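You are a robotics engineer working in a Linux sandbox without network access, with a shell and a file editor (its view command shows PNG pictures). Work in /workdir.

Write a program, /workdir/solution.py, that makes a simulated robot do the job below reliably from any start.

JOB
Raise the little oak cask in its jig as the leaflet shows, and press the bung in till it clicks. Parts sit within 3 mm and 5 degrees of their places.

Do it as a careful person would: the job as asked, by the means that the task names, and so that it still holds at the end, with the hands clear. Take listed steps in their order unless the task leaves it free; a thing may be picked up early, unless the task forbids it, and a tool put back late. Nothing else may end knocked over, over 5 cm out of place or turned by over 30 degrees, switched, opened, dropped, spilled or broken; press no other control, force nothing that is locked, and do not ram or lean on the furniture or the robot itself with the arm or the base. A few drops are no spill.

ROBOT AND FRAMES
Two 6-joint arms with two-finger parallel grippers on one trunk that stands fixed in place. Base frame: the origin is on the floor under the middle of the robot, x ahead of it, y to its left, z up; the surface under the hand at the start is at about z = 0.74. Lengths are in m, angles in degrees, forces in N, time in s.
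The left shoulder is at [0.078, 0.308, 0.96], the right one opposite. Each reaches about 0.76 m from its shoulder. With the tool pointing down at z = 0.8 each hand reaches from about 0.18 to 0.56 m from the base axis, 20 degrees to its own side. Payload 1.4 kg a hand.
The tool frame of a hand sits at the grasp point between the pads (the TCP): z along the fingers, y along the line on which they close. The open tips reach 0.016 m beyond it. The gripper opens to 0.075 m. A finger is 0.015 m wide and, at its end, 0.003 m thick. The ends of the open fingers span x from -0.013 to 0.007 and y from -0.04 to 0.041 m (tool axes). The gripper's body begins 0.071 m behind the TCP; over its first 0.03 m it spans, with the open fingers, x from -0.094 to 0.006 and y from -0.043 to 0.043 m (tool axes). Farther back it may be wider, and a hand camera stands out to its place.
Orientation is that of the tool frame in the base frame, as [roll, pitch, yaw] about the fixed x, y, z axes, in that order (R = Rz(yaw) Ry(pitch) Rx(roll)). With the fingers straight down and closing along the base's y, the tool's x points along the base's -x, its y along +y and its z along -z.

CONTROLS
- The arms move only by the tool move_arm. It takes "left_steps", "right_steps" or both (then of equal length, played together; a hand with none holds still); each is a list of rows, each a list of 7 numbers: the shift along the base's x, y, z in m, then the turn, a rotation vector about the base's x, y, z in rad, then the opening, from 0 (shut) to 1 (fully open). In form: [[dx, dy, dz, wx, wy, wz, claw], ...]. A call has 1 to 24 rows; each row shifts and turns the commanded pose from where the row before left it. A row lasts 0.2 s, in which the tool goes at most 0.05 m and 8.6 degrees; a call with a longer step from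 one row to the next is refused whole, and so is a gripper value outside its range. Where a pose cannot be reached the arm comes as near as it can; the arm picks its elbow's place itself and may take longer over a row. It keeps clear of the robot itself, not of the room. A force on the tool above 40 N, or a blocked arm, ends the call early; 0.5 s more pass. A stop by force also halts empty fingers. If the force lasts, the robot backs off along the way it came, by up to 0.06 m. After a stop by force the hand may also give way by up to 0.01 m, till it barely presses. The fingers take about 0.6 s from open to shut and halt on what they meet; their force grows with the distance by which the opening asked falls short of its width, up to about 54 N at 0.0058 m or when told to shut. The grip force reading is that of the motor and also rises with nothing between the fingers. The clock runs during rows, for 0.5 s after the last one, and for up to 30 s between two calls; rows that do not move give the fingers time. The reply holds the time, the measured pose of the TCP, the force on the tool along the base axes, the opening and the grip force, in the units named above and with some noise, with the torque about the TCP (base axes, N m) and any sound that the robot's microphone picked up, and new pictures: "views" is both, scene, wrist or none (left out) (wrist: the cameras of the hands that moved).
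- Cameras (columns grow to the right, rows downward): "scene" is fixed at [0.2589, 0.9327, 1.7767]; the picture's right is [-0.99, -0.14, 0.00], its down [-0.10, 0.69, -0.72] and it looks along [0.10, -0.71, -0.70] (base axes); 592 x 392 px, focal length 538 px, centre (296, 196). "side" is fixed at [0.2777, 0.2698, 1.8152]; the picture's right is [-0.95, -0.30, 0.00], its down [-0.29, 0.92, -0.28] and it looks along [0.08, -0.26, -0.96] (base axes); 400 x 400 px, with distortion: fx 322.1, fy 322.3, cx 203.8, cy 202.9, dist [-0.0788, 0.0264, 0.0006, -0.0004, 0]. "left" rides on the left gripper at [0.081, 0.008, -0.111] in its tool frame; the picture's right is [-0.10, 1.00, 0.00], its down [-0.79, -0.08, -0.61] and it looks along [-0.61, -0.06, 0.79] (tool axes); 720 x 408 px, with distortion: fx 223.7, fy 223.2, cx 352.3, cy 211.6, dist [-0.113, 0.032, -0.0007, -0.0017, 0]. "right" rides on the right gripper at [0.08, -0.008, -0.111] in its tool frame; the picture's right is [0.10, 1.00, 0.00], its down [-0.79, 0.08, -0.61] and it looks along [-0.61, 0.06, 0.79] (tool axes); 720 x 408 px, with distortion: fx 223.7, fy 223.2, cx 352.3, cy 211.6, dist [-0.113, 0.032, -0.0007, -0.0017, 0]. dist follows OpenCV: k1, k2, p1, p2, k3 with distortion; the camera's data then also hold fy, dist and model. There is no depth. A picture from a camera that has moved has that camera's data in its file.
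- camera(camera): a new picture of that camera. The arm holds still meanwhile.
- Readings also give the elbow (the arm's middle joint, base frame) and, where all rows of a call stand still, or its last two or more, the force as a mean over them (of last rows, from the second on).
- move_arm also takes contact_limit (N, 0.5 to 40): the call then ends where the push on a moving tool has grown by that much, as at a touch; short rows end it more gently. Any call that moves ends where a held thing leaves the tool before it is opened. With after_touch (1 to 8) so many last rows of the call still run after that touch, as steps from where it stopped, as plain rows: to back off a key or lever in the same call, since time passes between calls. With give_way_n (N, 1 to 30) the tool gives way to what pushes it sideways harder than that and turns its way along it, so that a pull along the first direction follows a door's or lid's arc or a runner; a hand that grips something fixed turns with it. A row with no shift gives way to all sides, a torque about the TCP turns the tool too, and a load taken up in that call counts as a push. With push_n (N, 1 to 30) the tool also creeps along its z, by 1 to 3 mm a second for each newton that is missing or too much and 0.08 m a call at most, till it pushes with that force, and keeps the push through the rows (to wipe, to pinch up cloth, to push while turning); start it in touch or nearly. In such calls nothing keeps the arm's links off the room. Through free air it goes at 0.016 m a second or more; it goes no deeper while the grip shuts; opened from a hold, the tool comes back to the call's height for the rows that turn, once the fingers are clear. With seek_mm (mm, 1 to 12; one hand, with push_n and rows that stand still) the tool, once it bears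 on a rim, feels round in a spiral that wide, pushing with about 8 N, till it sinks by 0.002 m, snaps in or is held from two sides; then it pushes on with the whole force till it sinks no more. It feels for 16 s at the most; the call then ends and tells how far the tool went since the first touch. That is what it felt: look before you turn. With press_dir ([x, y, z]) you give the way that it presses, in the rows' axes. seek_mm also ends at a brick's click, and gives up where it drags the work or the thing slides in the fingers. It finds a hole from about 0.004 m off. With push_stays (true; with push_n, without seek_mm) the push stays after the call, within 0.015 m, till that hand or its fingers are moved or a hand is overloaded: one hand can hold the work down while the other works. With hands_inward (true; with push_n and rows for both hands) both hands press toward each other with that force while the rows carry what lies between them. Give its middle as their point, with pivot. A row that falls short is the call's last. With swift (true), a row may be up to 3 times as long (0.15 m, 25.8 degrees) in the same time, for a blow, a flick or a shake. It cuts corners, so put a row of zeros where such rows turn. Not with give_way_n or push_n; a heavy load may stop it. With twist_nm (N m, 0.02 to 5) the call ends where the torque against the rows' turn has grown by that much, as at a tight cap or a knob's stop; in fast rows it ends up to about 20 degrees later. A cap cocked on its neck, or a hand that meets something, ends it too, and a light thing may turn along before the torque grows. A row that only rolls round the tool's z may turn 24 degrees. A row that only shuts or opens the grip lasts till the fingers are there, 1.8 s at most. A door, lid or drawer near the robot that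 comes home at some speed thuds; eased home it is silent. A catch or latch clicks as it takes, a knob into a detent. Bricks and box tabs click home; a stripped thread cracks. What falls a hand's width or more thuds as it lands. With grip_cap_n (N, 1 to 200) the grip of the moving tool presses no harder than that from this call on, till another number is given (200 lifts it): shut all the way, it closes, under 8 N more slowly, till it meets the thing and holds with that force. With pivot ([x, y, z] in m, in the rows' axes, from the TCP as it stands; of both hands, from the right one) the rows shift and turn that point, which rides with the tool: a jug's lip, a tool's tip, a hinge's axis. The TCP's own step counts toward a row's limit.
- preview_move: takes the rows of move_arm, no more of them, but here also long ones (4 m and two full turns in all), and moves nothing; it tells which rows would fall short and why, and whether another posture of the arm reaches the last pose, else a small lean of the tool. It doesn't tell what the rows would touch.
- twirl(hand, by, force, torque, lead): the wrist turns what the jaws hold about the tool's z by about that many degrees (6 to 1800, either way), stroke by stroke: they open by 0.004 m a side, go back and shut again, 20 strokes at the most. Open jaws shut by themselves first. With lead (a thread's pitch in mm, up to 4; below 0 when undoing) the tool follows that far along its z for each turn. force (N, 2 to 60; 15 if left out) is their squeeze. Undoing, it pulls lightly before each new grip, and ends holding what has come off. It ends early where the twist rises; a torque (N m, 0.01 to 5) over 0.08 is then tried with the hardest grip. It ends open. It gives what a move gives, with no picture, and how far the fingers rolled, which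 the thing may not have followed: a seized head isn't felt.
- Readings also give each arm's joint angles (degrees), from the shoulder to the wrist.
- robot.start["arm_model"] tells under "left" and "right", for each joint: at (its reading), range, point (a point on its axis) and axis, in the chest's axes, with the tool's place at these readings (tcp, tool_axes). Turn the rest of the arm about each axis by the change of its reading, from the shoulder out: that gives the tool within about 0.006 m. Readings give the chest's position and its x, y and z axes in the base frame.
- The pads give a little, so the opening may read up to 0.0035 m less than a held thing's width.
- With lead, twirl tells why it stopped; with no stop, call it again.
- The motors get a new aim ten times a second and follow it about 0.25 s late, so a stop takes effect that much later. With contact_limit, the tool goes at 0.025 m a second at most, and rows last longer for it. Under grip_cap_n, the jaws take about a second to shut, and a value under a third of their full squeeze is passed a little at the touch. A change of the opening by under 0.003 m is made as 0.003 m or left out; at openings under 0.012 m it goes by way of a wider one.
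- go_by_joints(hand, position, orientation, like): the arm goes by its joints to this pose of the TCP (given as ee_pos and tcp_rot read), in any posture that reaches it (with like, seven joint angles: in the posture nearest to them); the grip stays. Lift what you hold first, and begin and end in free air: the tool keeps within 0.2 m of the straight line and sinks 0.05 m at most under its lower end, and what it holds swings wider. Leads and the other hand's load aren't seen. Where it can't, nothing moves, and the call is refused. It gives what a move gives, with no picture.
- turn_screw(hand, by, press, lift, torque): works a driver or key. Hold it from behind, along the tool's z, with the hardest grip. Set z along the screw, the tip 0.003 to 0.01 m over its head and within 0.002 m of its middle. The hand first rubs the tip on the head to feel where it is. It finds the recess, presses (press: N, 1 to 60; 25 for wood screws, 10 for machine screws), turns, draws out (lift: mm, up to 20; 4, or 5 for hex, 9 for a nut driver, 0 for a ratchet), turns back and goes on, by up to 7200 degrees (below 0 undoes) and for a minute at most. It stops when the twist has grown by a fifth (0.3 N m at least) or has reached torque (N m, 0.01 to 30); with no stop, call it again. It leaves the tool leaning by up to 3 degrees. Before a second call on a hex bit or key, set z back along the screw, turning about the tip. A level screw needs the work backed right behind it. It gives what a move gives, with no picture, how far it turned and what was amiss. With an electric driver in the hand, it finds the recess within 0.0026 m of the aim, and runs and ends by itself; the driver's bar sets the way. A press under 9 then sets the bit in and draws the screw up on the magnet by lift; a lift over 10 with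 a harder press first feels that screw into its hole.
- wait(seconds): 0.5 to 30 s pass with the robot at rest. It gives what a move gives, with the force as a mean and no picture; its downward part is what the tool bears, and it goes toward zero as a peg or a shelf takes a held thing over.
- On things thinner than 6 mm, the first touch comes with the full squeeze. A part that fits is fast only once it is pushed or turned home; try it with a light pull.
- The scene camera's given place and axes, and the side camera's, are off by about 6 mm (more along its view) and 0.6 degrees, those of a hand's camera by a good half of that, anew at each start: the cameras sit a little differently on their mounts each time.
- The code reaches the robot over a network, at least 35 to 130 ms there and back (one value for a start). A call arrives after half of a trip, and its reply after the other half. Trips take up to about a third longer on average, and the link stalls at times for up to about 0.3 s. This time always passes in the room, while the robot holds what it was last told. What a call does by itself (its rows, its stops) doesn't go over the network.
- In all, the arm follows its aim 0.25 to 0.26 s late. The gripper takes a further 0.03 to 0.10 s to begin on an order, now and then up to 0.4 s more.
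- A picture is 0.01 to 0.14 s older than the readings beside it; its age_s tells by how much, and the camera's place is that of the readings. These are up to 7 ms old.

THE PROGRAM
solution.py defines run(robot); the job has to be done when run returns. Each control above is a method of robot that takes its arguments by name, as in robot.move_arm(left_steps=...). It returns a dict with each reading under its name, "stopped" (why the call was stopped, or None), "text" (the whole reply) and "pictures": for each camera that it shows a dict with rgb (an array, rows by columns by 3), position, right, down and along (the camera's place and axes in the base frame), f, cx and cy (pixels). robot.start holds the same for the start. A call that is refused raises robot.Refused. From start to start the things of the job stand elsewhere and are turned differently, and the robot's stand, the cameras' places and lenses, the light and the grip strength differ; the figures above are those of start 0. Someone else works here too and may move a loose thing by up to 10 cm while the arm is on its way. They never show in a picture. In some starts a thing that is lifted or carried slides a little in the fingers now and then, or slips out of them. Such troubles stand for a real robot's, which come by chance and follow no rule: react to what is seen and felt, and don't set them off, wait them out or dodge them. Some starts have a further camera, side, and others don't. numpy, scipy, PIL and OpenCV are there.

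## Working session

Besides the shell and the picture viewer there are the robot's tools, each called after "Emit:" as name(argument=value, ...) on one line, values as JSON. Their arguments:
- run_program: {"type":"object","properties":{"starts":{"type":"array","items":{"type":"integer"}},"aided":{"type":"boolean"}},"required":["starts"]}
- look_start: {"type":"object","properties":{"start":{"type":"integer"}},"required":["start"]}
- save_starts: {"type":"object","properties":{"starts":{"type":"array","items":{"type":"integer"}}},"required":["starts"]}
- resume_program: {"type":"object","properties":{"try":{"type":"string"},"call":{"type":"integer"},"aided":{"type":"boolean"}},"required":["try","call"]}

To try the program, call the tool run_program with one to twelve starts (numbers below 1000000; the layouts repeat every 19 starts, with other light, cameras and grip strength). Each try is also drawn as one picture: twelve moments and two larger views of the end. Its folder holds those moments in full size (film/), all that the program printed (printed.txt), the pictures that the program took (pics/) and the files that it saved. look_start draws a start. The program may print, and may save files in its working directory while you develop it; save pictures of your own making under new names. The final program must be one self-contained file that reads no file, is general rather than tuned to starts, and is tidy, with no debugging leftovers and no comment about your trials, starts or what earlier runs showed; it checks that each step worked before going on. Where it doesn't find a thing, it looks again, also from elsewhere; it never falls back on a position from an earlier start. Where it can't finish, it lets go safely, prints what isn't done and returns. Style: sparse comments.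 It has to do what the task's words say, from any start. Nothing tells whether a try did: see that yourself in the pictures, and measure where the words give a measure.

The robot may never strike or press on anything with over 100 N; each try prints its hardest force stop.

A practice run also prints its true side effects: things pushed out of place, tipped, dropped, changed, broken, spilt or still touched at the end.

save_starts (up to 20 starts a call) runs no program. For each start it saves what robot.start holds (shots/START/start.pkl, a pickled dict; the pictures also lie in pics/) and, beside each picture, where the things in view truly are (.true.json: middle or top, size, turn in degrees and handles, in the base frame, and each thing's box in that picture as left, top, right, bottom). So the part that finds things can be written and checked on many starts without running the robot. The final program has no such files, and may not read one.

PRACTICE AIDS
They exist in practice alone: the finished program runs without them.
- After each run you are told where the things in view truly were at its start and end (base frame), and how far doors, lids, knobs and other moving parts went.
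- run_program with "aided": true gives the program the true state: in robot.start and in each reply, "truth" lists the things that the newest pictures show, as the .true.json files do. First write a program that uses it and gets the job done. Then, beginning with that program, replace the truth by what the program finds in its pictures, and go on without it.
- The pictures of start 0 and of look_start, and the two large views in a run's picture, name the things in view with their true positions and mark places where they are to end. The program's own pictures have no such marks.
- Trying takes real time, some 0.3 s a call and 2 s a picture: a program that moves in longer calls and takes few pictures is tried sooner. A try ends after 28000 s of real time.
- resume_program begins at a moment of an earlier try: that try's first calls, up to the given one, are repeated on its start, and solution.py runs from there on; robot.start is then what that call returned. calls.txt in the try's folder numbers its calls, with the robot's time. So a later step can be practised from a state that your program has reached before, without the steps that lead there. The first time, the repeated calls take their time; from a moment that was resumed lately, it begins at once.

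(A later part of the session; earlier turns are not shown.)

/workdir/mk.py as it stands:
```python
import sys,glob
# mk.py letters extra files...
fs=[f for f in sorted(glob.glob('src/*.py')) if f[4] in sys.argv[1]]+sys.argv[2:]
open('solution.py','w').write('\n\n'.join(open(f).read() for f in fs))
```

View /workdir/v/a.png

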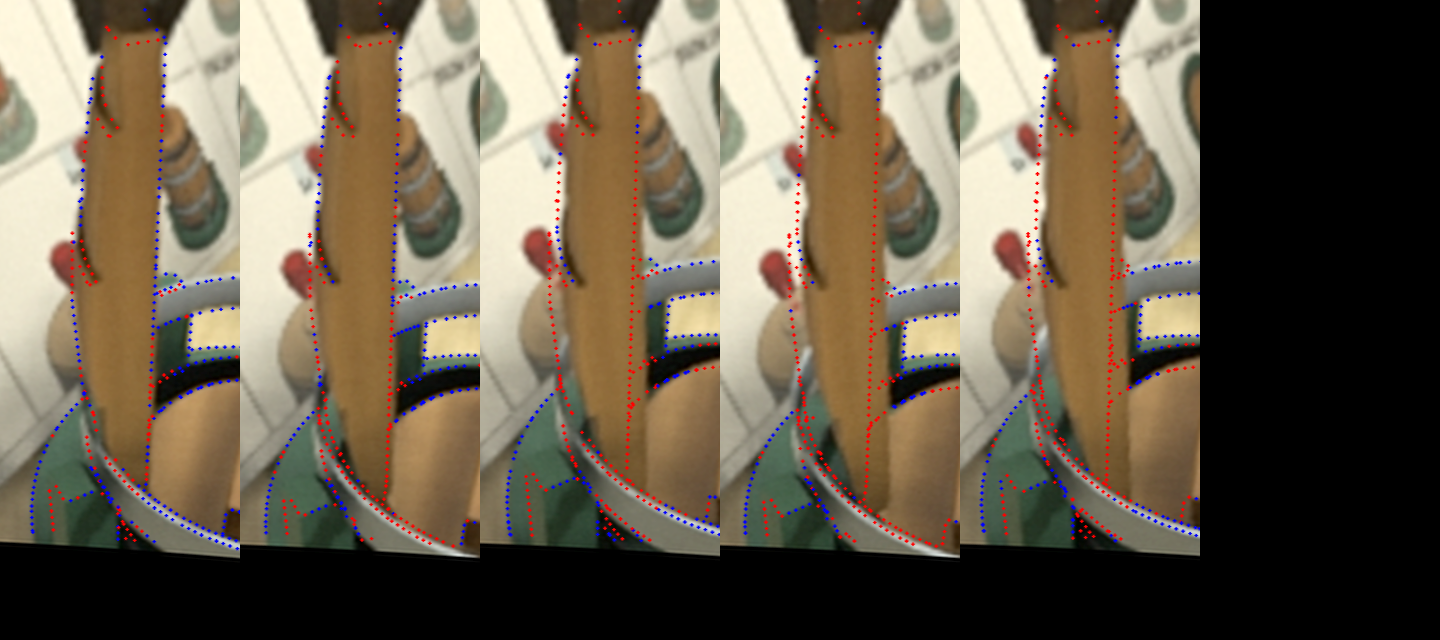

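```bash
cd /workdir && ls && wc -l src/*.py && cat go.sh && cat exp/devrun.py
```

```text
aim.py
ba.py
ba0.py
ba1.pkl
ba1.py
ba2.pkl
ba2.py
bah.pkl
bah.py
base.py
c1.txt
c2.txt
cal2.py
cal_1.pkl
cal_12.pkl
cal_14.pkl
cal_2.pkl
cal_3.pkl
cal_9.pkl
calib.py
calib0.py
colour.pkl
dev.py
exp
fake.py
geo.py
go.sh
lib.py
mk.py
mont.py
pics
plot.py
poses.pkl
rect.py
runs
see.py
shots
shots.py
solution.py
src
start0
t1.py
t2.py
t3.py
t4.py
t5.py
t6.py
t7.py
t8.py
t9.py
v
vis.py
world.py
zoom.py
zv.py
   61 src/a_math.py
   66 src/b_chain.py
   87 src/c_arm.py
  232 src/d_mesh.py
   74 src/e_kit.py
  176 src/f_track.py
  103 src/g_hand.py
   52 src/h_room.py
  110 src/i_bench.py
  118 src/j_move.py
  107 src/k_grip.py
  162 src/l_job.py
 1348 total
#!/bin/bash
# go.sh [UNTIL] [run step]
python3 mk.py abcdefghijklmnopq exp/devrun.py
[ -n "$1" ] && sed -i "s/UNTIL=99/UNTIL=$1/" solution.py
[ -n "$2" ] && sed -i "s/RESUME=None/RESUME=('$2',$3)/" solution.py && grep "STEP $3\b" runs/$2/notes.txt
python3 -c "import ast;ast.parse(open('solution.py').read())"
import pickle,time,sys,types,traceback,os
np.set_printoptions(precision=1,suppress=True,linewidth=250)
LOG=[];NOTE=[];SHOTS=[];BASE=[0]
RESUME=None;UNTIL=99
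def note(*a):
    NOTE.append((BASE[0]+len(LOG),)+a);open('notes.txt','a').write(' '.join([str(BASE[0]+len(LOG))]+['%.4g'%v if isinstance(v,float) else str(v) for v in a])+'\n')
def logged(robot):
    def wrap_(f):
        def g(**k):
            r=f(**k);LOG.append((k,{a:b for a,b in r.items() if a not in('pictures','text')}));return r
        return g
    robot.move_arm=wrap_(robot.move_arm)
_update=Bench.update
def update(self,hand,picture,things,rough=False):
    _update(self,hand,picture,things,rough)
    SHOTS.append((BASE[0]+len(LOG),hand.name,hand.camera(),hand.tool(),hand.width,[(t.kind,t.T,t.seen,t.shown,bool(t.holder)) for t in things]))
Bench.update=update
class Un(pickle.Unpickler):
    def find_class(s,m,n): return globals()[n] if n in globals() and m.split('.')[0] not in('numpy','builtins','scipy') else super().find_class(m,n)
    def persistent_load(s,k): return s.robot if k=='robot' else s.robot.start if k=='reply' else MESH[k]
def save(job,robot,name):
    if not hasattr(sys.modules.get(__name__),'Cooper'): sys.modules[__name__]=types.SimpleNamespace(**globals())
    class P(pickle.Pickler):
        def persistent_id(s,o):
            if o is robot: return 'robot'
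            if o is job.left.reply or o is job.right.reply: return 'reply'
            if isinstance(o,Mesh): return next((k for k,m in MESH.items() if m is o),None)
    P(open(name,'wb')).dump((BASE[0]+len(LOG),job))
def run(robot):
    logged(robot);first=0
    if RESUME:
        u=Un(open(f'/workdir/runs/{RESUME[0]}/state{RESUME[1]}.pkl','rb'));u.robot=robot;BASE[0],job=u.load();first=RESUME[1]
    else: job=Cooper(robot)
    try:
        for k,(f,a) in enumerate(job.steps()):
            if first<=k<UNTIL:
                save(job,robot,f'state{k}.pkl');note('STEP',k,a[:1],round(time.process_time()));f(*a)
            elif k==UNTIL: save(job,robot,f'state{k}.pkl');note('STEP',k)
    except Exception as e:
        save(job,robot,'state99.pkl');note('FAIL',repr(e),[(f.name,f.lineno) for f in traceback.extract_tb(e.__traceback__)][1:]);print(k,repr(e))
    finally: pickle.dump((SHOTS,LOG,NOTE),open('log.pkl','wb'))
```

```bash
cd /workdir && cat src/a_math.py src/b_chain.py src/c_arm.py
```

```text
from itertools import product

import cv2
import numpy as np
from scipy.optimize import linear_sum_assignment
from scipy.sparse.csgraph import dijkstra
from scipy.spatial import ConvexHull
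from scipy.spatial.distance import cdist
from scipy.spatial.transform import Rotation as Rot

inv = np.linalg.inv
norm = np.linalg.norm


def pose(p=(0, 0, 0), R=np.eye(3)):
    T = np.zeros(np.broadcast_shapes(np.shape(p)[:-1], np.shape(R)[:-2]) + (4, 4))
    T[..., :3, :3], T[..., :3, 3], T[..., 3, 3] = R, p, 1
    return T


def turn(axis, deg):
    return Rot.from_euler(axis, deg, degrees=True).as_matrix()


def apply(T, X):
    return np.asarray(X) @ T[:3, :3].T + T[:3, 3]


def twist(v):
    return pose(v[..., :3], Rot.from_rotvec(v[..., 3:]).as_matrix())


def gap(A, B):
    """Shift and rotation vector, in the outer frame, that take pose A to pose B."""
    return np.r_[B[:3, 3] - A[:3, 3], Rot.from_matrix(B[:3, :3] @ A[:3, :3].T).as_rotvec()]


def nudge(T, v):
    return pose(T[..., :3, 3] + v[..., :3], Rot.from_rotvec(v[..., 3:]).as_matrix() @ T[..., :3, :3])


def raised(T, dz):
    return pose((0, 0, dz)) @ T


def downward(yaw, lean=0):
    """Tool axes with the fingers down, leaning towards the heading yaw."""
    return turn('yz', [180 - lean, yaw])


def wrap(deg):
    return (deg + 180) % 360 - 180


def polar(r, deg):
    return np.array([r * np.cos(np.radians(deg)), r * np.sin(np.radians(deg)), 0])


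def box(*spans):
    """All combinations of the values."""
    return np.stack(np.meshgrid(*spans, indexing='ij'), -1).reshape(-1, len(spans))
class Chain:
    """Kinematics of one arm: a turntable, three parallel joints and a two-joint wrist."""
    USED = [0, 1, 3, 4, 5, 6]

    def __init__(self, model, chest):
        self.zero = np.array(model['at'])[self.USED]
        self.range = np.array(model['range'])[self.USED]
        self.point = apply(chest, np.array(model['point'])[self.USED])
        axis = np.array(model['axis'])[self.USED] @ chest[:3, :3].T
        self.axis = axis / norm(axis, axis=1)[:, None]
        self.tool = chest @ pose(model['tcp'], Rot.from_matrix(np.array(model['tool_axes']).T).as_matrix())
        self.cross = np.cross(np.eye(3), self.axis[:, None])
        self.tool, self.point, self.axis = self.frames(np.array([0, 0, 90, 0, 90, 0]))
        self.zero = np.array([0., 0, 90, 0, 90, 0])
        self.cross = np.cross(np.eye(3), self.axis[:, None])
        p, a = self.point, self.axis
        wrist = p[4] + a[4] * ((p[5] - p[4]) @ a[4])
        self.wrist = apply(inv(self.tool), wrist)
        links = np.diff(np.vstack([p[1:4], wrist])[:, ::2], axis=0)
        self.length, self.slant = norm(links, axis=1), np.arctan2(*links.T)

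    def frames(self, q):
        """Tool pose, and a point and the direction of each joint axis, for one posture or a stack of them."""
        angles = np.radians(q - self.zero)[..., None, None]
        R = np.eye(3) + np.sin(angles) * self.cross + (1 - np.cos(angles)) * (self.cross @ self.cross)
        links = pose(self.point - np.einsum('...kij,kj->...ki', R, self.point), R)
        for k in range(1, 6):
            links[..., k, :, :] = links[..., k - 1, :, :] @ links[..., k, :, :]
        points, axes = (np.einsum('...kij,kj->...ki', links[..., :3, :3], v) for v in (self.point, self.axis))
        return links[..., 5, :, :] @ self.tool, points + links[..., :3, 3], axes

    def fk(self, q):
        return self.frames(q)[0]

    def jacobian(self, q, at=None):
        """Shift of a point that rides with the tool, and the tool's turn, for a degree of each joint."""
        T, points, axes = self.frames(q)
        return np.radians(np.hstack([np.cross(axes, (T[:3, 3] if at is None else at) - points), axes]).T)

    def ik(self, T):
        """Elbow-up joint angles for one pose or a stack of them; NaN beyond reach."""
        R = T[..., :3, :3]
        w = T[..., :3, 3] + R @ self.wrist - self.point[0]
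        heading = np.arctan2(w[..., 1], w[..., 0])
        ahead = np.stack([np.cos(heading), np.sin(heading), 0 * heading], -1)
        side = np.cross([0, 0, 1], ahead)
        z = R[..., 2]
        pitch = np.arctan2((z * ahead).sum(-1), z[..., 2]) % (2 * np.pi)
        normal = ahead * np.cos(pitch)[..., None] - np.array([0, 0, 1]) * np.sin(pitch)[..., None]
        shoulder = self.point[1] - self.point[0]
        l1, l2, l3 = self.length
        x = np.hypot(w[..., 0], w[..., 1]) - shoulder[0] - l3 * np.sin(pitch)
        y = w[..., 2] - shoulder[2] - l3 * np.cos(pitch)
        c = (x * x + y * y - l1 * l1 - l2 * l2) / (2 * l1 * l2)
        bend = np.arccos(np.where(np.abs(c) < 1, c, np.nan))
        upper = np.arctan2(x, y) - np.arctan2(l2 * np.sin(bend), l1 + l2 * np.cos(bend))
        q2 = upper - self.slant[0]
        q3 = upper + bend - self.slant[1] - q2
        hand = self.axis[0, 2]
        roll = np.arctan2(-(R[..., 1] * normal).sum(-1), (R[..., 0] * normal).sum(-1))
        q = [heading * hand, q2, q3, pitch - self.slant[2] - q2 - q3, -np.arcsin((z * side).sum(-1)) * hand, roll * hand]
        return np.degrees(np.stack(q, -1)) + self.zero

    def margin(self, q):
        """Degrees left to the nearest joint limit."""
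        return np.nan_to_num(np.minimum(q - self.range[:, 0], self.range[:, 1] - q), nan=-99).min(-1)
OPEN = 0.075
# For each joint, in degrees: its lag in motion, its free play, the kick that frees it, and the scatter of a small step.
FRICTION = np.array([0.35, 1.1, 1.0, 0.85, 0.62, 0.52])
PLAY = np.array([0.175, 0.075, 0.01, 0.03, 0.1, 0.07])
STICTION = np.array([0.5, 2.0, 1.5, 1.1, 0.85, 0.8])
SCATTER = np.array([0.1, 0.1, 0.14, 0.08, 0.05, 0.05])


class Halted(Exception):
    """The robot ended a call early."""


class Arm:
    """One arm, driven in joint space so that the joints' friction and play can be made up for."""

    def __init__(self, robot, name):
        self.robot, self.name = robot, name
        self.chain = Chain(robot.start['arm_model'][name], pose(robot.start['chest position']))
        self.aim = self.reading(robot.start)
        self.q = self.motor = self.chain.ik(self.aim)
        self.reply, self.width, self.opening = robot.start, robot.start[name + '_width'], OPEN
        self.lag, self.kick = np.outer([-1, 1], FRICTION + PLAY), np.array([STICTION, STICTION])

    def reading(self, reply):
        return pose(reply[self.name + '_ee_pos'], turn('xyz', reply[self.name + '_tcp_rot']))

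    def read(self, reply):
        self.reply, self.width = reply, reply[self.name + '_width']
        before, self.motor = self.motor, self.chain.ik(self.reading(reply))
        moved = np.where(np.abs(self.motor - before) > 0.08, self.motor - before, 0)
        self.q = self.motor + np.clip(self.q - before - moved, -PLAY, PLAY)

    def call(self, rows, **options):
        rows = [[*np.array(v, float).tolist(), float(self.opening / OPEN)] for v in rows]
        self.read(self.robot.move_arm(**{self.name + '_steps': rows}, **options))
        if self.reply['stopped'] or 'now the measured' in self.reply['text']:
            self.aim = self.reading(self.reply)
            raise Halted(self.reply['stopped'] or 'a pose was out of reach')

    def send(self, aims, **options):
        rows = []
        for T in self.chain.fk(np.array(aims)):
            v = gap(self.aim, T)
            n = int(max(norm(v[:3]) / 0.048, norm(v[3:]) / 0.145)) + 1
            rows += [v / n] * n
            self.aim = T
        for part in np.array_split(rows, (len(rows) + 23) // 24):
            self.call(part, **options)

    def follow(self, path, rest=3, learn=False, **options):
        """Goes along joint angles, one for each row, leading every joint by its lag."""
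        aims, last, begun, way = [], self.q, self.q, np.zeros(6)
        idle = self.lag.mean(0) + self.motor - self.q
        for q in path:
            now = np.where(np.abs(q - last) > 0.02, np.sign(q - last), way)
            begun, way = np.where(now == way, begun, last), now
            lead = np.where(way == 0, idle, np.where(way > 0, self.lag[1], self.lag[0]))
            aims += [q + lead] if aims else [last + lead, q + lead]
            last = q
        self.send(aims + aims[-1:] * rest, **options)
        moved = (self.motor - begun) * way > 0.5
        self.q = np.where(moved, self.motor - way * PLAY, self.q)
        if learn:
            self.lag[(way > 0).astype(int), np.arange(6)] += 0.25 * moved * np.clip(last - self.q, -0.6, 0.6)

    def tap(self, change):
        """Small steps of some joints, each by a kick that lasts one row."""
        way, joints = np.sign(change), np.arange(6)
        side, before = (way > 0).astype(int), self.motor
        goal = np.where(way == 0, self.motor, self.q + change + way * PLAY)
        size = np.abs(goal - before)
        rest = goal + self.lag.mean(0)
        kick = way * (self.kick[side, joints] + 1.8 * np.minimum(size, 0.7))
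        rest[0], kick[0] = rest[0] + way[0] * FRICTION[0], 0
        self.send([rest + kick, rest, rest, rest])
        self.kick[side, joints] += np.abs(way) * np.clip(size - (self.motor - before) * way, -0.3, 0.3)

    def relax(self):
        self.send([self.motor + self.lag.mean(0)])

    def fingers(self, opening, **options):
        self.opening = min(opening, OPEN)
        self.call(np.zeros((2, 6)), **options)

    def photo(self):
        self.call(np.zeros((1, 6)), views='wrist')
        return Picture(self.reply['pictures'][self.name])
```

```bash
cd /workdir && cat src/d_mesh.py src/e_kit.py
```

```text
TABLE_Z = 0.74
TABLE, GREEN, OAK, CHAR, BLACK, STEEL, RED, FINGER, HIDDEN = range(9)
# Log colour of each material against the table's, and how much darker its upright faces are.
COLOUR = np.array([(0, 0, 0), (-0.76, -0.44, -0.38), (-0.04, -0.16, -0.3), (-1.0, -1.05, -1.1), (-1.02, -1.04, -1.04),
                   (-0.07, 0.04, 0.26), (-0.18, -0.8, -0.72), (-1.1, -1.1, -1.1), (0, 0, 0)])
SHADE = np.outer([0, 0.34, 0.5, 0.2, 0.39, 0.53, 0.55, 0, 0], [0.85, 0.95, 1.25])
BACKDROPS = np.array([(0, 0, 0), (0, 0, 0), (0.1, 0.2, 0.4), (-0.85, -0.8, -0.6), (-0.85, -0.8, -0.6)])
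CONTRAST = np.array([(1, 1, 1), (8, -8, 0), (3, 3, -6)])


class Mesh:
    """Closed triangle mesh that knows which two faces meet at each edge."""

    def __init__(self, *pieces):
        starts = np.cumsum([0] + [len(p[0]) for p in pieces])
        self.V = np.vstack([p[0] for p in pieces])
        self.F = np.vstack([p[1] + s for p, s in zip(pieces, starts)])
        self.stuff = np.concatenate([p[2] for p in pieces])
        a, b, c = self.V[self.F.T]
        n = np.cross(b - a, c - a)
        self.N = n / (norm(n, axis=1)[:, None] + 1e-15)
        faces = {}
        for i, f in enumerate(self.F.tolist()):
            for k in range(3):
                faces.setdefault(tuple(sorted((f[k], f[k - 1]))), []).append(i)
        faces = {e: f for e, f in faces.items() if len(f) == 2}
        self.E, self.EF = np.array(list(faces)), np.array(list(faces.values()))
        self.sharp = (np.einsum('ij,ij->i', *self.N[self.EF.T]) < 0.85) | (np.ptp(self.stuff[self.EF], axis=1) > 0)
        a, b = self.V[self.E[self.sharp].T]
        dots = np.vstack([a + (b - a) * t for t in np.linspace(0, 1, 13)])
        dots = dots[np.argsort(-dots[:, 2], kind='stable')]
        self.dots = dots[np.unique((dots / 0.006).round(), axis=0, return_index=True)[1]]


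def ears(outline):
    """Triangles that fill a flat, possibly concave outline."""
    P = outline - outline.mean(0)
    normal = np.cross(P, np.roll(P, -1, 0)).sum(0)
    left, out = list(range(len(P))), []

    def area(a, b, c):
        return np.cross(P[b] - P[a], P[c] - P[a]) @ normal

    while len(left) > 3:
        corners = [(left[i - 2], left[i - 1], left[i]) for i in range(len(left))]
        free = [(a, b, c) for a, b, c in corners if area(a, b, c) > 1e-16 and not any(
            min(area(a, b, k), area(b, c, k), area(c, a, k)) > -1e-16 for k in left if k not in (a, b, c))]
        out.append(min(free or corners, key=lambda t: norm(P[t[0]] - P[t[2]])))
        left.remove(out[-1][1])
    return out + [tuple(left)]


def loft(rings, stuff, ring=False):
    """Skin over a stack of outlines, closed into a ring or by a cap at both ends."""
    rings = np.array(rings, float)
    n, m = rings.shape[:2]
    stuff = np.broadcast_to(stuff, m)
    F, S = [], []
    for i in range(n if ring else n - 1):
        for k in range(m):
            a, b = i * m + k, i * m + (k + 1) % m
            c, d = (i + 1) % n * m + (k + 1) % m, (i + 1) % n * m + k
            F += [(a, b, c), (a, c, d)]
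            S += [stuff[k]] * 2
    if not ring:
        for a, b, c in ears(rings[0]):
            F += [(a, c, b), tuple((n - 1) * m + np.array([a, b, c]))]
            S += [stuff[0]] * 2
    V, F = rings.reshape(-1, 3), np.array(F)
    if np.linalg.det(V[F] - V.mean(0)).sum() < 0:
        F = F[:, ::-1]
    return V, F, np.array(S)


def lathe(profile, stuff, n=48):
    a = np.arange(n) * 2 * np.pi / n
    return loft([[(r * np.cos(t), r * np.sin(t), z) for r, z in profile] for t in a], stuff, ring=True)


def moved(piece, T):
    return apply(T, piece[0]), piece[1], piece[2]


class Lens:
    def __init__(self, pic):
        self.f = np.array([pic['f'], pic.get('fy', pic['f'])])
        self.c = np.array([pic['cx'], pic['cy']])
        self.k = np.array(pic.get('dist', [0] * 5), float)
        self.size = np.array(pic['rgb'].shape[1::-1])

    def pixels(self, X):
        z = np.maximum(X[..., 2], 1e-3)
        x, y = X[..., 0] / z, X[..., 1] / z
        k1, k2, p1, p2, k3 = self.k
        r = x * x + y * y
        g = 1 + r * (k1 + r * (k2 + r * k3))
        return np.stack([x * g + 2 * p1 * x * y + p2 * (r + 2 * x * x),
                         y * g + 2 * p2 * x * y + p1 * (r + 2 * y * y)], -1) * self.f + self.c

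    def rays(self, uv):
        uv = np.array(uv, float).reshape(-1, 1, 2)
        K = np.array([[self.f[0], 0, self.c[0]], [0, self.f[1], self.c[1]], [0, 0, 1]])
        n = cv2.undistortPointsIter(uv, K, self.k, None, None, (1, 25, 0)) if len(uv) else uv
        return np.c_[n.reshape(-1, 2), np.ones(len(n))]

    def inside(self, uv, margin):
        return np.all((uv > margin) & (uv < self.size - 1 - margin), -1)


def camera_pose(pic):
    axes = np.array([pic['right'], pic['down'], pic['along']], float).T
    return pose(pic['position'], Rot.from_matrix(axes).as_matrix())


class Scene:
    """Meshes at their poses, as one camera sees them."""

    def __init__(self, lens, camera, placed):
        self.lens, self.camera, self.placed, self.front = lens, camera, [], []
        faces = []
        for i, (mesh, T) in enumerate(placed):
            C = inv(camera) @ T
            front = np.einsum('ij,ij->i', mesh.N, inv(C)[:3, 3] - mesh.V[mesh.F[:, 0]]) > 0
            P = apply(C, mesh.V)[mesh.F]
            keep = front & (P[..., 2].min(1) > 0.008) & (np.abs(np.linalg.det(P)) > 1e-15)
            faces.append((P[keep], mesh.stuff[keep], mesh.N[keep] @ T[2, :3], np.full(keep.sum(), i)))
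            self.placed.append((mesh, C))
            self.front.append(front)
        P, stuff, up, owner = map(np.concatenate, zip(*faces))
        self.stuff, self.up, self.owner = np.r_[stuff, TABLE], np.r_[up, 1], np.r_[owner, -1]
        flat = (P[..., :2] / P[..., 2:]).astype('f4')
        self.low, self.high = flat.min(1), flat.max(1)
        self.solve = inv(P.transpose(0, 2, 1))

    def cast(self, rays):
        """Depth at which each ray (z = 1) first meets a face, and that face; -1 is the background."""
        depth, face = np.full(len(rays), np.inf), np.full(len(rays), -1)
        order = np.argsort(rays[:, 0])
        for part in np.array_split(order, len(order) // 150 + 1) if len(order) else []:
            xy = rays[part, :2].astype('f4')
            near = np.flatnonzero(((self.high >= xy.min(0)) & (self.low <= xy.max(0))).all(1))
            (x, y), lo, hi = xy.T[:, :, None], self.low[near], self.high[near]
            i, j = np.nonzero((x >= lo[:, 0]) & (x <= hi[:, 0]) & (y >= lo[:, 1]) & (y <= hi[:, 1]))
            i, j = part[i], near[j]
            w = np.einsum('nij,nj->ni', self.solve[j], rays[i])
            hit = w.min(1) >= 0
            z = 1 / w[hit].sum(1)
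            far_first = np.argsort(-z)
            i = i[hit][far_first]
            depth[i], face[i] = z[far_first], j[hit][far_first]
        return depth, face

    def outline(self, index, spacing=3.0):
        """Points on the visible edges of one mesh, with the step in colour to be expected across each."""
        mesh, C = self.placed[index]
        front = self.front[index][mesh.EF]
        edges = np.flatnonzero((front[:, 0] != front[:, 1]) | (front.all(1) & mesh.sharp))
        ends = apply(C, mesh.V[mesh.E[edges]])
        uv = self.lens.pixels(ends)
        ok = (ends[..., 2].min(1) > 0.015) & self.lens.inside(uv, -80).all(1)
        edges, uv = edges[ok], uv[ok]
        length = np.r_[0, np.cumsum(norm(uv[:, 1] - uv[:, 0], axis=1))]
        at = np.arange(spacing / 2, length[-1], spacing)
        k = np.searchsorted(length, at) - 1
        edge, t = edges[k], ((at - length[k]) / (length[k + 1] - length[k]))[:, None]
        a, b = mesh.V[mesh.E[edge].T]
        X = a + (b - a) * t
        P = apply(C, X)
        uv = self.lens.pixels(P)
        d = self.lens.pixels(apply(C, X + (b - a) * 0.01)) - uv
        normal = d[:, ::-1] * [1, -1] / (norm(d, axis=1)[:, None] + 1e-12)
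        ok = self.lens.inside(uv, 4)
        ok[ok] = self.cast(P[ok] / P[ok, 2:])[0] > P[ok, 2] - 4e-4
        rise = apply(self.camera, P)[:, 2] - self.camera[2, 3]
        high = self.camera[2, 3] + rise - TABLE_Z > -0.07 * rise / norm(P, axis=1)
        out = select(dict(X=X, uv=uv, normal=normal, high=high, edge=edge, t=t), ok)
        beside = out['uv'][:, None] + out['normal'][:, None] * np.array([[-2.6], [-0.7], [0.7], [2.6]])
        face = self.cast(self.lens.rays(beside))[1].reshape(-1, 4)
        stuff = self.stuff[face]
        shade = SHADE[stuff] * (np.maximum(self.up[face], -0.2)[..., None] - 1)
        backdrop = ((stuff == TABLE) & out['high'][:, None])[..., None]
        colours = np.array([COLOUR[stuff] + shade * dim + backdrop * behind
                            for dim, behind in zip((1, 0.2, 0.6, 1, 0.2), BACKDROPS)])
        steps = np.einsum('k,vnkc->nvc', [-0.8, -0.2, 0.2, 0.8], colours)
        share = np.einsum('nkc,nc->nk', np.diff(colours[0], axis=1), steps[:, 0])
        rival = np.abs(share[:, ::2]).max(1)
        steps = steps @ CONTRAST.T
        out['step'], out['lone'], out['border'] = steps[:, 0], share[:, 1] > 2 * rival, stuff[:, 1] != stuff[:, 2]
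        out['steps'] = np.where(norm(steps, axis=2, keepdims=True) > 0.7, steps, steps[:, :1])
        clear = (share[:, 1] > 0.8 * rival) & (norm(out['step'], axis=1) > 0.7)
        return select(out, clear & (stuff != HIDDEN).all(1))


def select(points, keep):
    return {k: v[keep] for k, v in points.items()}


def sample(image, uv):
    uv = uv.astype('f4')
    return cv2.remap(image, uv[..., 0], uv[..., 1], cv2.INTER_LINEAR, borderMode=cv2.BORDER_REPLICATE)


def likeness(seen, expected):
    """How well steps in colour match the expected ones, from 0 to 1."""
    size = norm(expected, axis=-1)
    along = (seen * expected).sum(-1) / size
    astray = np.sqrt(np.maximum((seen * seen).sum(-1) - along ** 2, 0))
    return np.clip((along - 0.6 * astray) / (0.6 * size), 0, 1)


class Picture:
    def __init__(self, pic):
        self.lens = Lens(pic)
        self.rgb = cv2.GaussianBlur(pic['rgb'].astype('f4'), (0, 0), 0.6)
        self.tone = np.log(self.rgb + 12) @ CONTRAST.T.astype('f4')

    def edges(self, points, reach):
        """Offset along each point's normal to the edge that suits it best, and how well it does."""
        offsets = np.arange(-np.ceil(reach) - 2, np.ceil(reach) + 2.1, 0.5)
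        n = points['normal'][:, None]
        uv = points['uv'][:, None] + n * offsets[:, None]
        rgb = sum(sample(self.rgb, uv + n[..., ::-1] * [s, -s]) for s in (-1, 0, 1)) / 3
        tone = np.log(rgb + 12) @ CONTRAST.T
        suits = likeness((tone[:, 8:] - tone[:, :-8])[:, None], points['steps'][:, :, None]).max(1)
        slope = rgb[:, 2:] - rgb[:, :-2]
        step = rgb[:, 8:] - rgb[:, :-8]
        step /= norm(step, axis=2, keepdims=True) + 1e-6
        a, b, c = ((slope[:, k:slope.shape[1] - 6 + k] * step).sum(2) for k in (2, 3, 4))
        merit = ((b >= a) & (b > c)) * suits * np.sqrt(np.maximum(b, 0)) * np.exp(-(offsets[4:-4] / reach) ** 2)
        k = np.arange(len(merit)), merit.argmax(1)
        fine = 0.25 * (a[k] - c[k]) / np.minimum(a[k] - 2 * b[k] + c[k], -1e-6)
        return offsets[4:-4][k[1]] + np.clip(fine, -0.5, 0.5), suits[k] * (merit[k] > 0)
MM = 0.001
JIG_HEIGHT, LEDGE, STAVE_HEIGHT, RING, PITCH, RACK_FLOOR = np.array([15.5, 36, 140, 47, 56, 8]) * MM


def round_thing(profile, stuff, n=48):
    return lathe(np.array(profile) * MM, stuff, n)


def prism(outline, ys, stuff):
    return loft([[(x * MM, y * MM, z * MM) for x, z in outline] for y in ys], stuff)


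def jig_mesh():
    post = [(73, 0), (73, 46), (64, 46), (60, 40), (60, 36), (57.7, 36), (57.7, 12), (55, 6), (55, 0)]
    posts = [moved(prism(post, (-6, 6), GREEN), pose(R=turn('z', a))) for a in range(45, 360, 90)]
    plate = [(0.1, -3), (16, -3), (16, 0), (78, 0), (78, -15.5), (0.1, -15.5)]
    return Mesh(round_thing(plate, GREEN, 64), *posts)


def rack_piece(count):
    half = count * 28 + 3.4
    channel = [(-18.8, 0), (18.8, 0), (18.8, 49), (9, 49), (9, 8), (-9, 8), (-9, 49), (-18.8, 49)]
    return prism(channel, np.linspace(-half, half, 2 * count), GREEN)


def rack_slots(count):
    return [pose((0.0013, (k - (count - 1) / 2) * PITCH, RACK_FLOOR), turn('z', 180)) for k in range(count)]


def stave_piece():
    """The origin is the middle of the foot; x points out of the cask."""
    levels = [(0, 50.8, 1.8), (13, 50.8, 0), (16, 50.8, 0), (16.05, 53.3, 0), (33, 55.3, 0), (49.5, 56.5, 0),
              (49.55, 58.3, 0), (70, 59.3, 0), (90.95, 58.3, 0), (91, 56.5, 0), (107, 55.3, 0), (123.95, 53.3, 0),
              (124, 50.8, 0), (140, 50.8, 0)]
    rings = []
    for z, outer, inset in levels:
        arcs = [(r, a * (19.8 - np.degrees(inset / r))) for r, way in ((outer, 1), (42.7, -1))
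                for a in way * np.linspace(-1, 1, 5)]
        rings.append([polar(r * MM, a) + (-RING, 0, z * MM) for r, a in arcs])
    return loft(rings, [OAK] * 5 + [CHAR] * 4 + [OAK])


def hoop_mesh(radius, height, stuff):
    return Mesh(round_thing([(radius - 2, 0), (radius, 0), (radius, height), (radius - 2, height)], stuff))


def finger_outline(width):
    # Rows: height, back edge, front edge, inner face, outer face.
    levels = np.array([(16, -3.8, 7, 0.1, 2.7), (4, -13.8, 7.2, 0, 4.5), (-15, -30, 7.6, 0.8, 8.3),
                       (-35, -47.4, 8, 1.7, 16.4), (-57, -86, 8.4, 2.6, 24.9)]) * MM
    return np.array([[(a, i, z), (b, i, z), (b, o, z), (a, o, z)] for z, a, b, i, o in levels]) + (0, width / 2, 0)


def hand_mesh(width):
    finger = finger_outline(width) - (0.0014, 0, 0.0023)
    body = [[(x, y * (0.032 + max(width / 2, 0.025)), z) for x, y in [(-0.094, -1), (0.013, -1), (0.013, 1), (-0.094, 1)]]
            for z in (-0.13, -0.052)]
    return Mesh(loft(finger, FINGER), loft(finger * (1, -1, 1), FINGER), loft(body, HIDDEN))


MESH = {
    'jig': jig_mesh(),
    'stave': Mesh(stave_piece()),
    'long rack': Mesh(rack_piece(5)),
    'short rack': Mesh(rack_piece(4)),
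    'small hoop': hoop_mesh(54, 16, BLACK),
    'large hoop': hoop_mesh(59, 14, STEEL),
    'bottom': Mesh(round_thing([(0.1, 0), (14, 0), (14, 6), (42, 6), (42, 18), (40, 20), (0.1, 20)], OAK),
                   prism([(-8, 20), (8, 20), (8, 34), (-8, 34)], (-32, 32), OAK)),
    'head': Mesh(round_thing([(10, 0), (40, 0), (42, 7), (52.5, 7), (52.5, 15), (20, 15), (20, 29), (12, 29)], OAK)),
    'bung': Mesh(round_thing([(0.1, 0), (9, 0), (11, 8), (11, 15), (14, 15), (14, 27), (13, 28), (0.1, 28)], RED, 24)),
}
SLOTS = {'long rack': rack_slots(5), 'short rack': rack_slots(4)}
STOCKED = Mesh(rack_piece(4), *[moved(stave_piece(), T) for T in rack_slots(4)])
```

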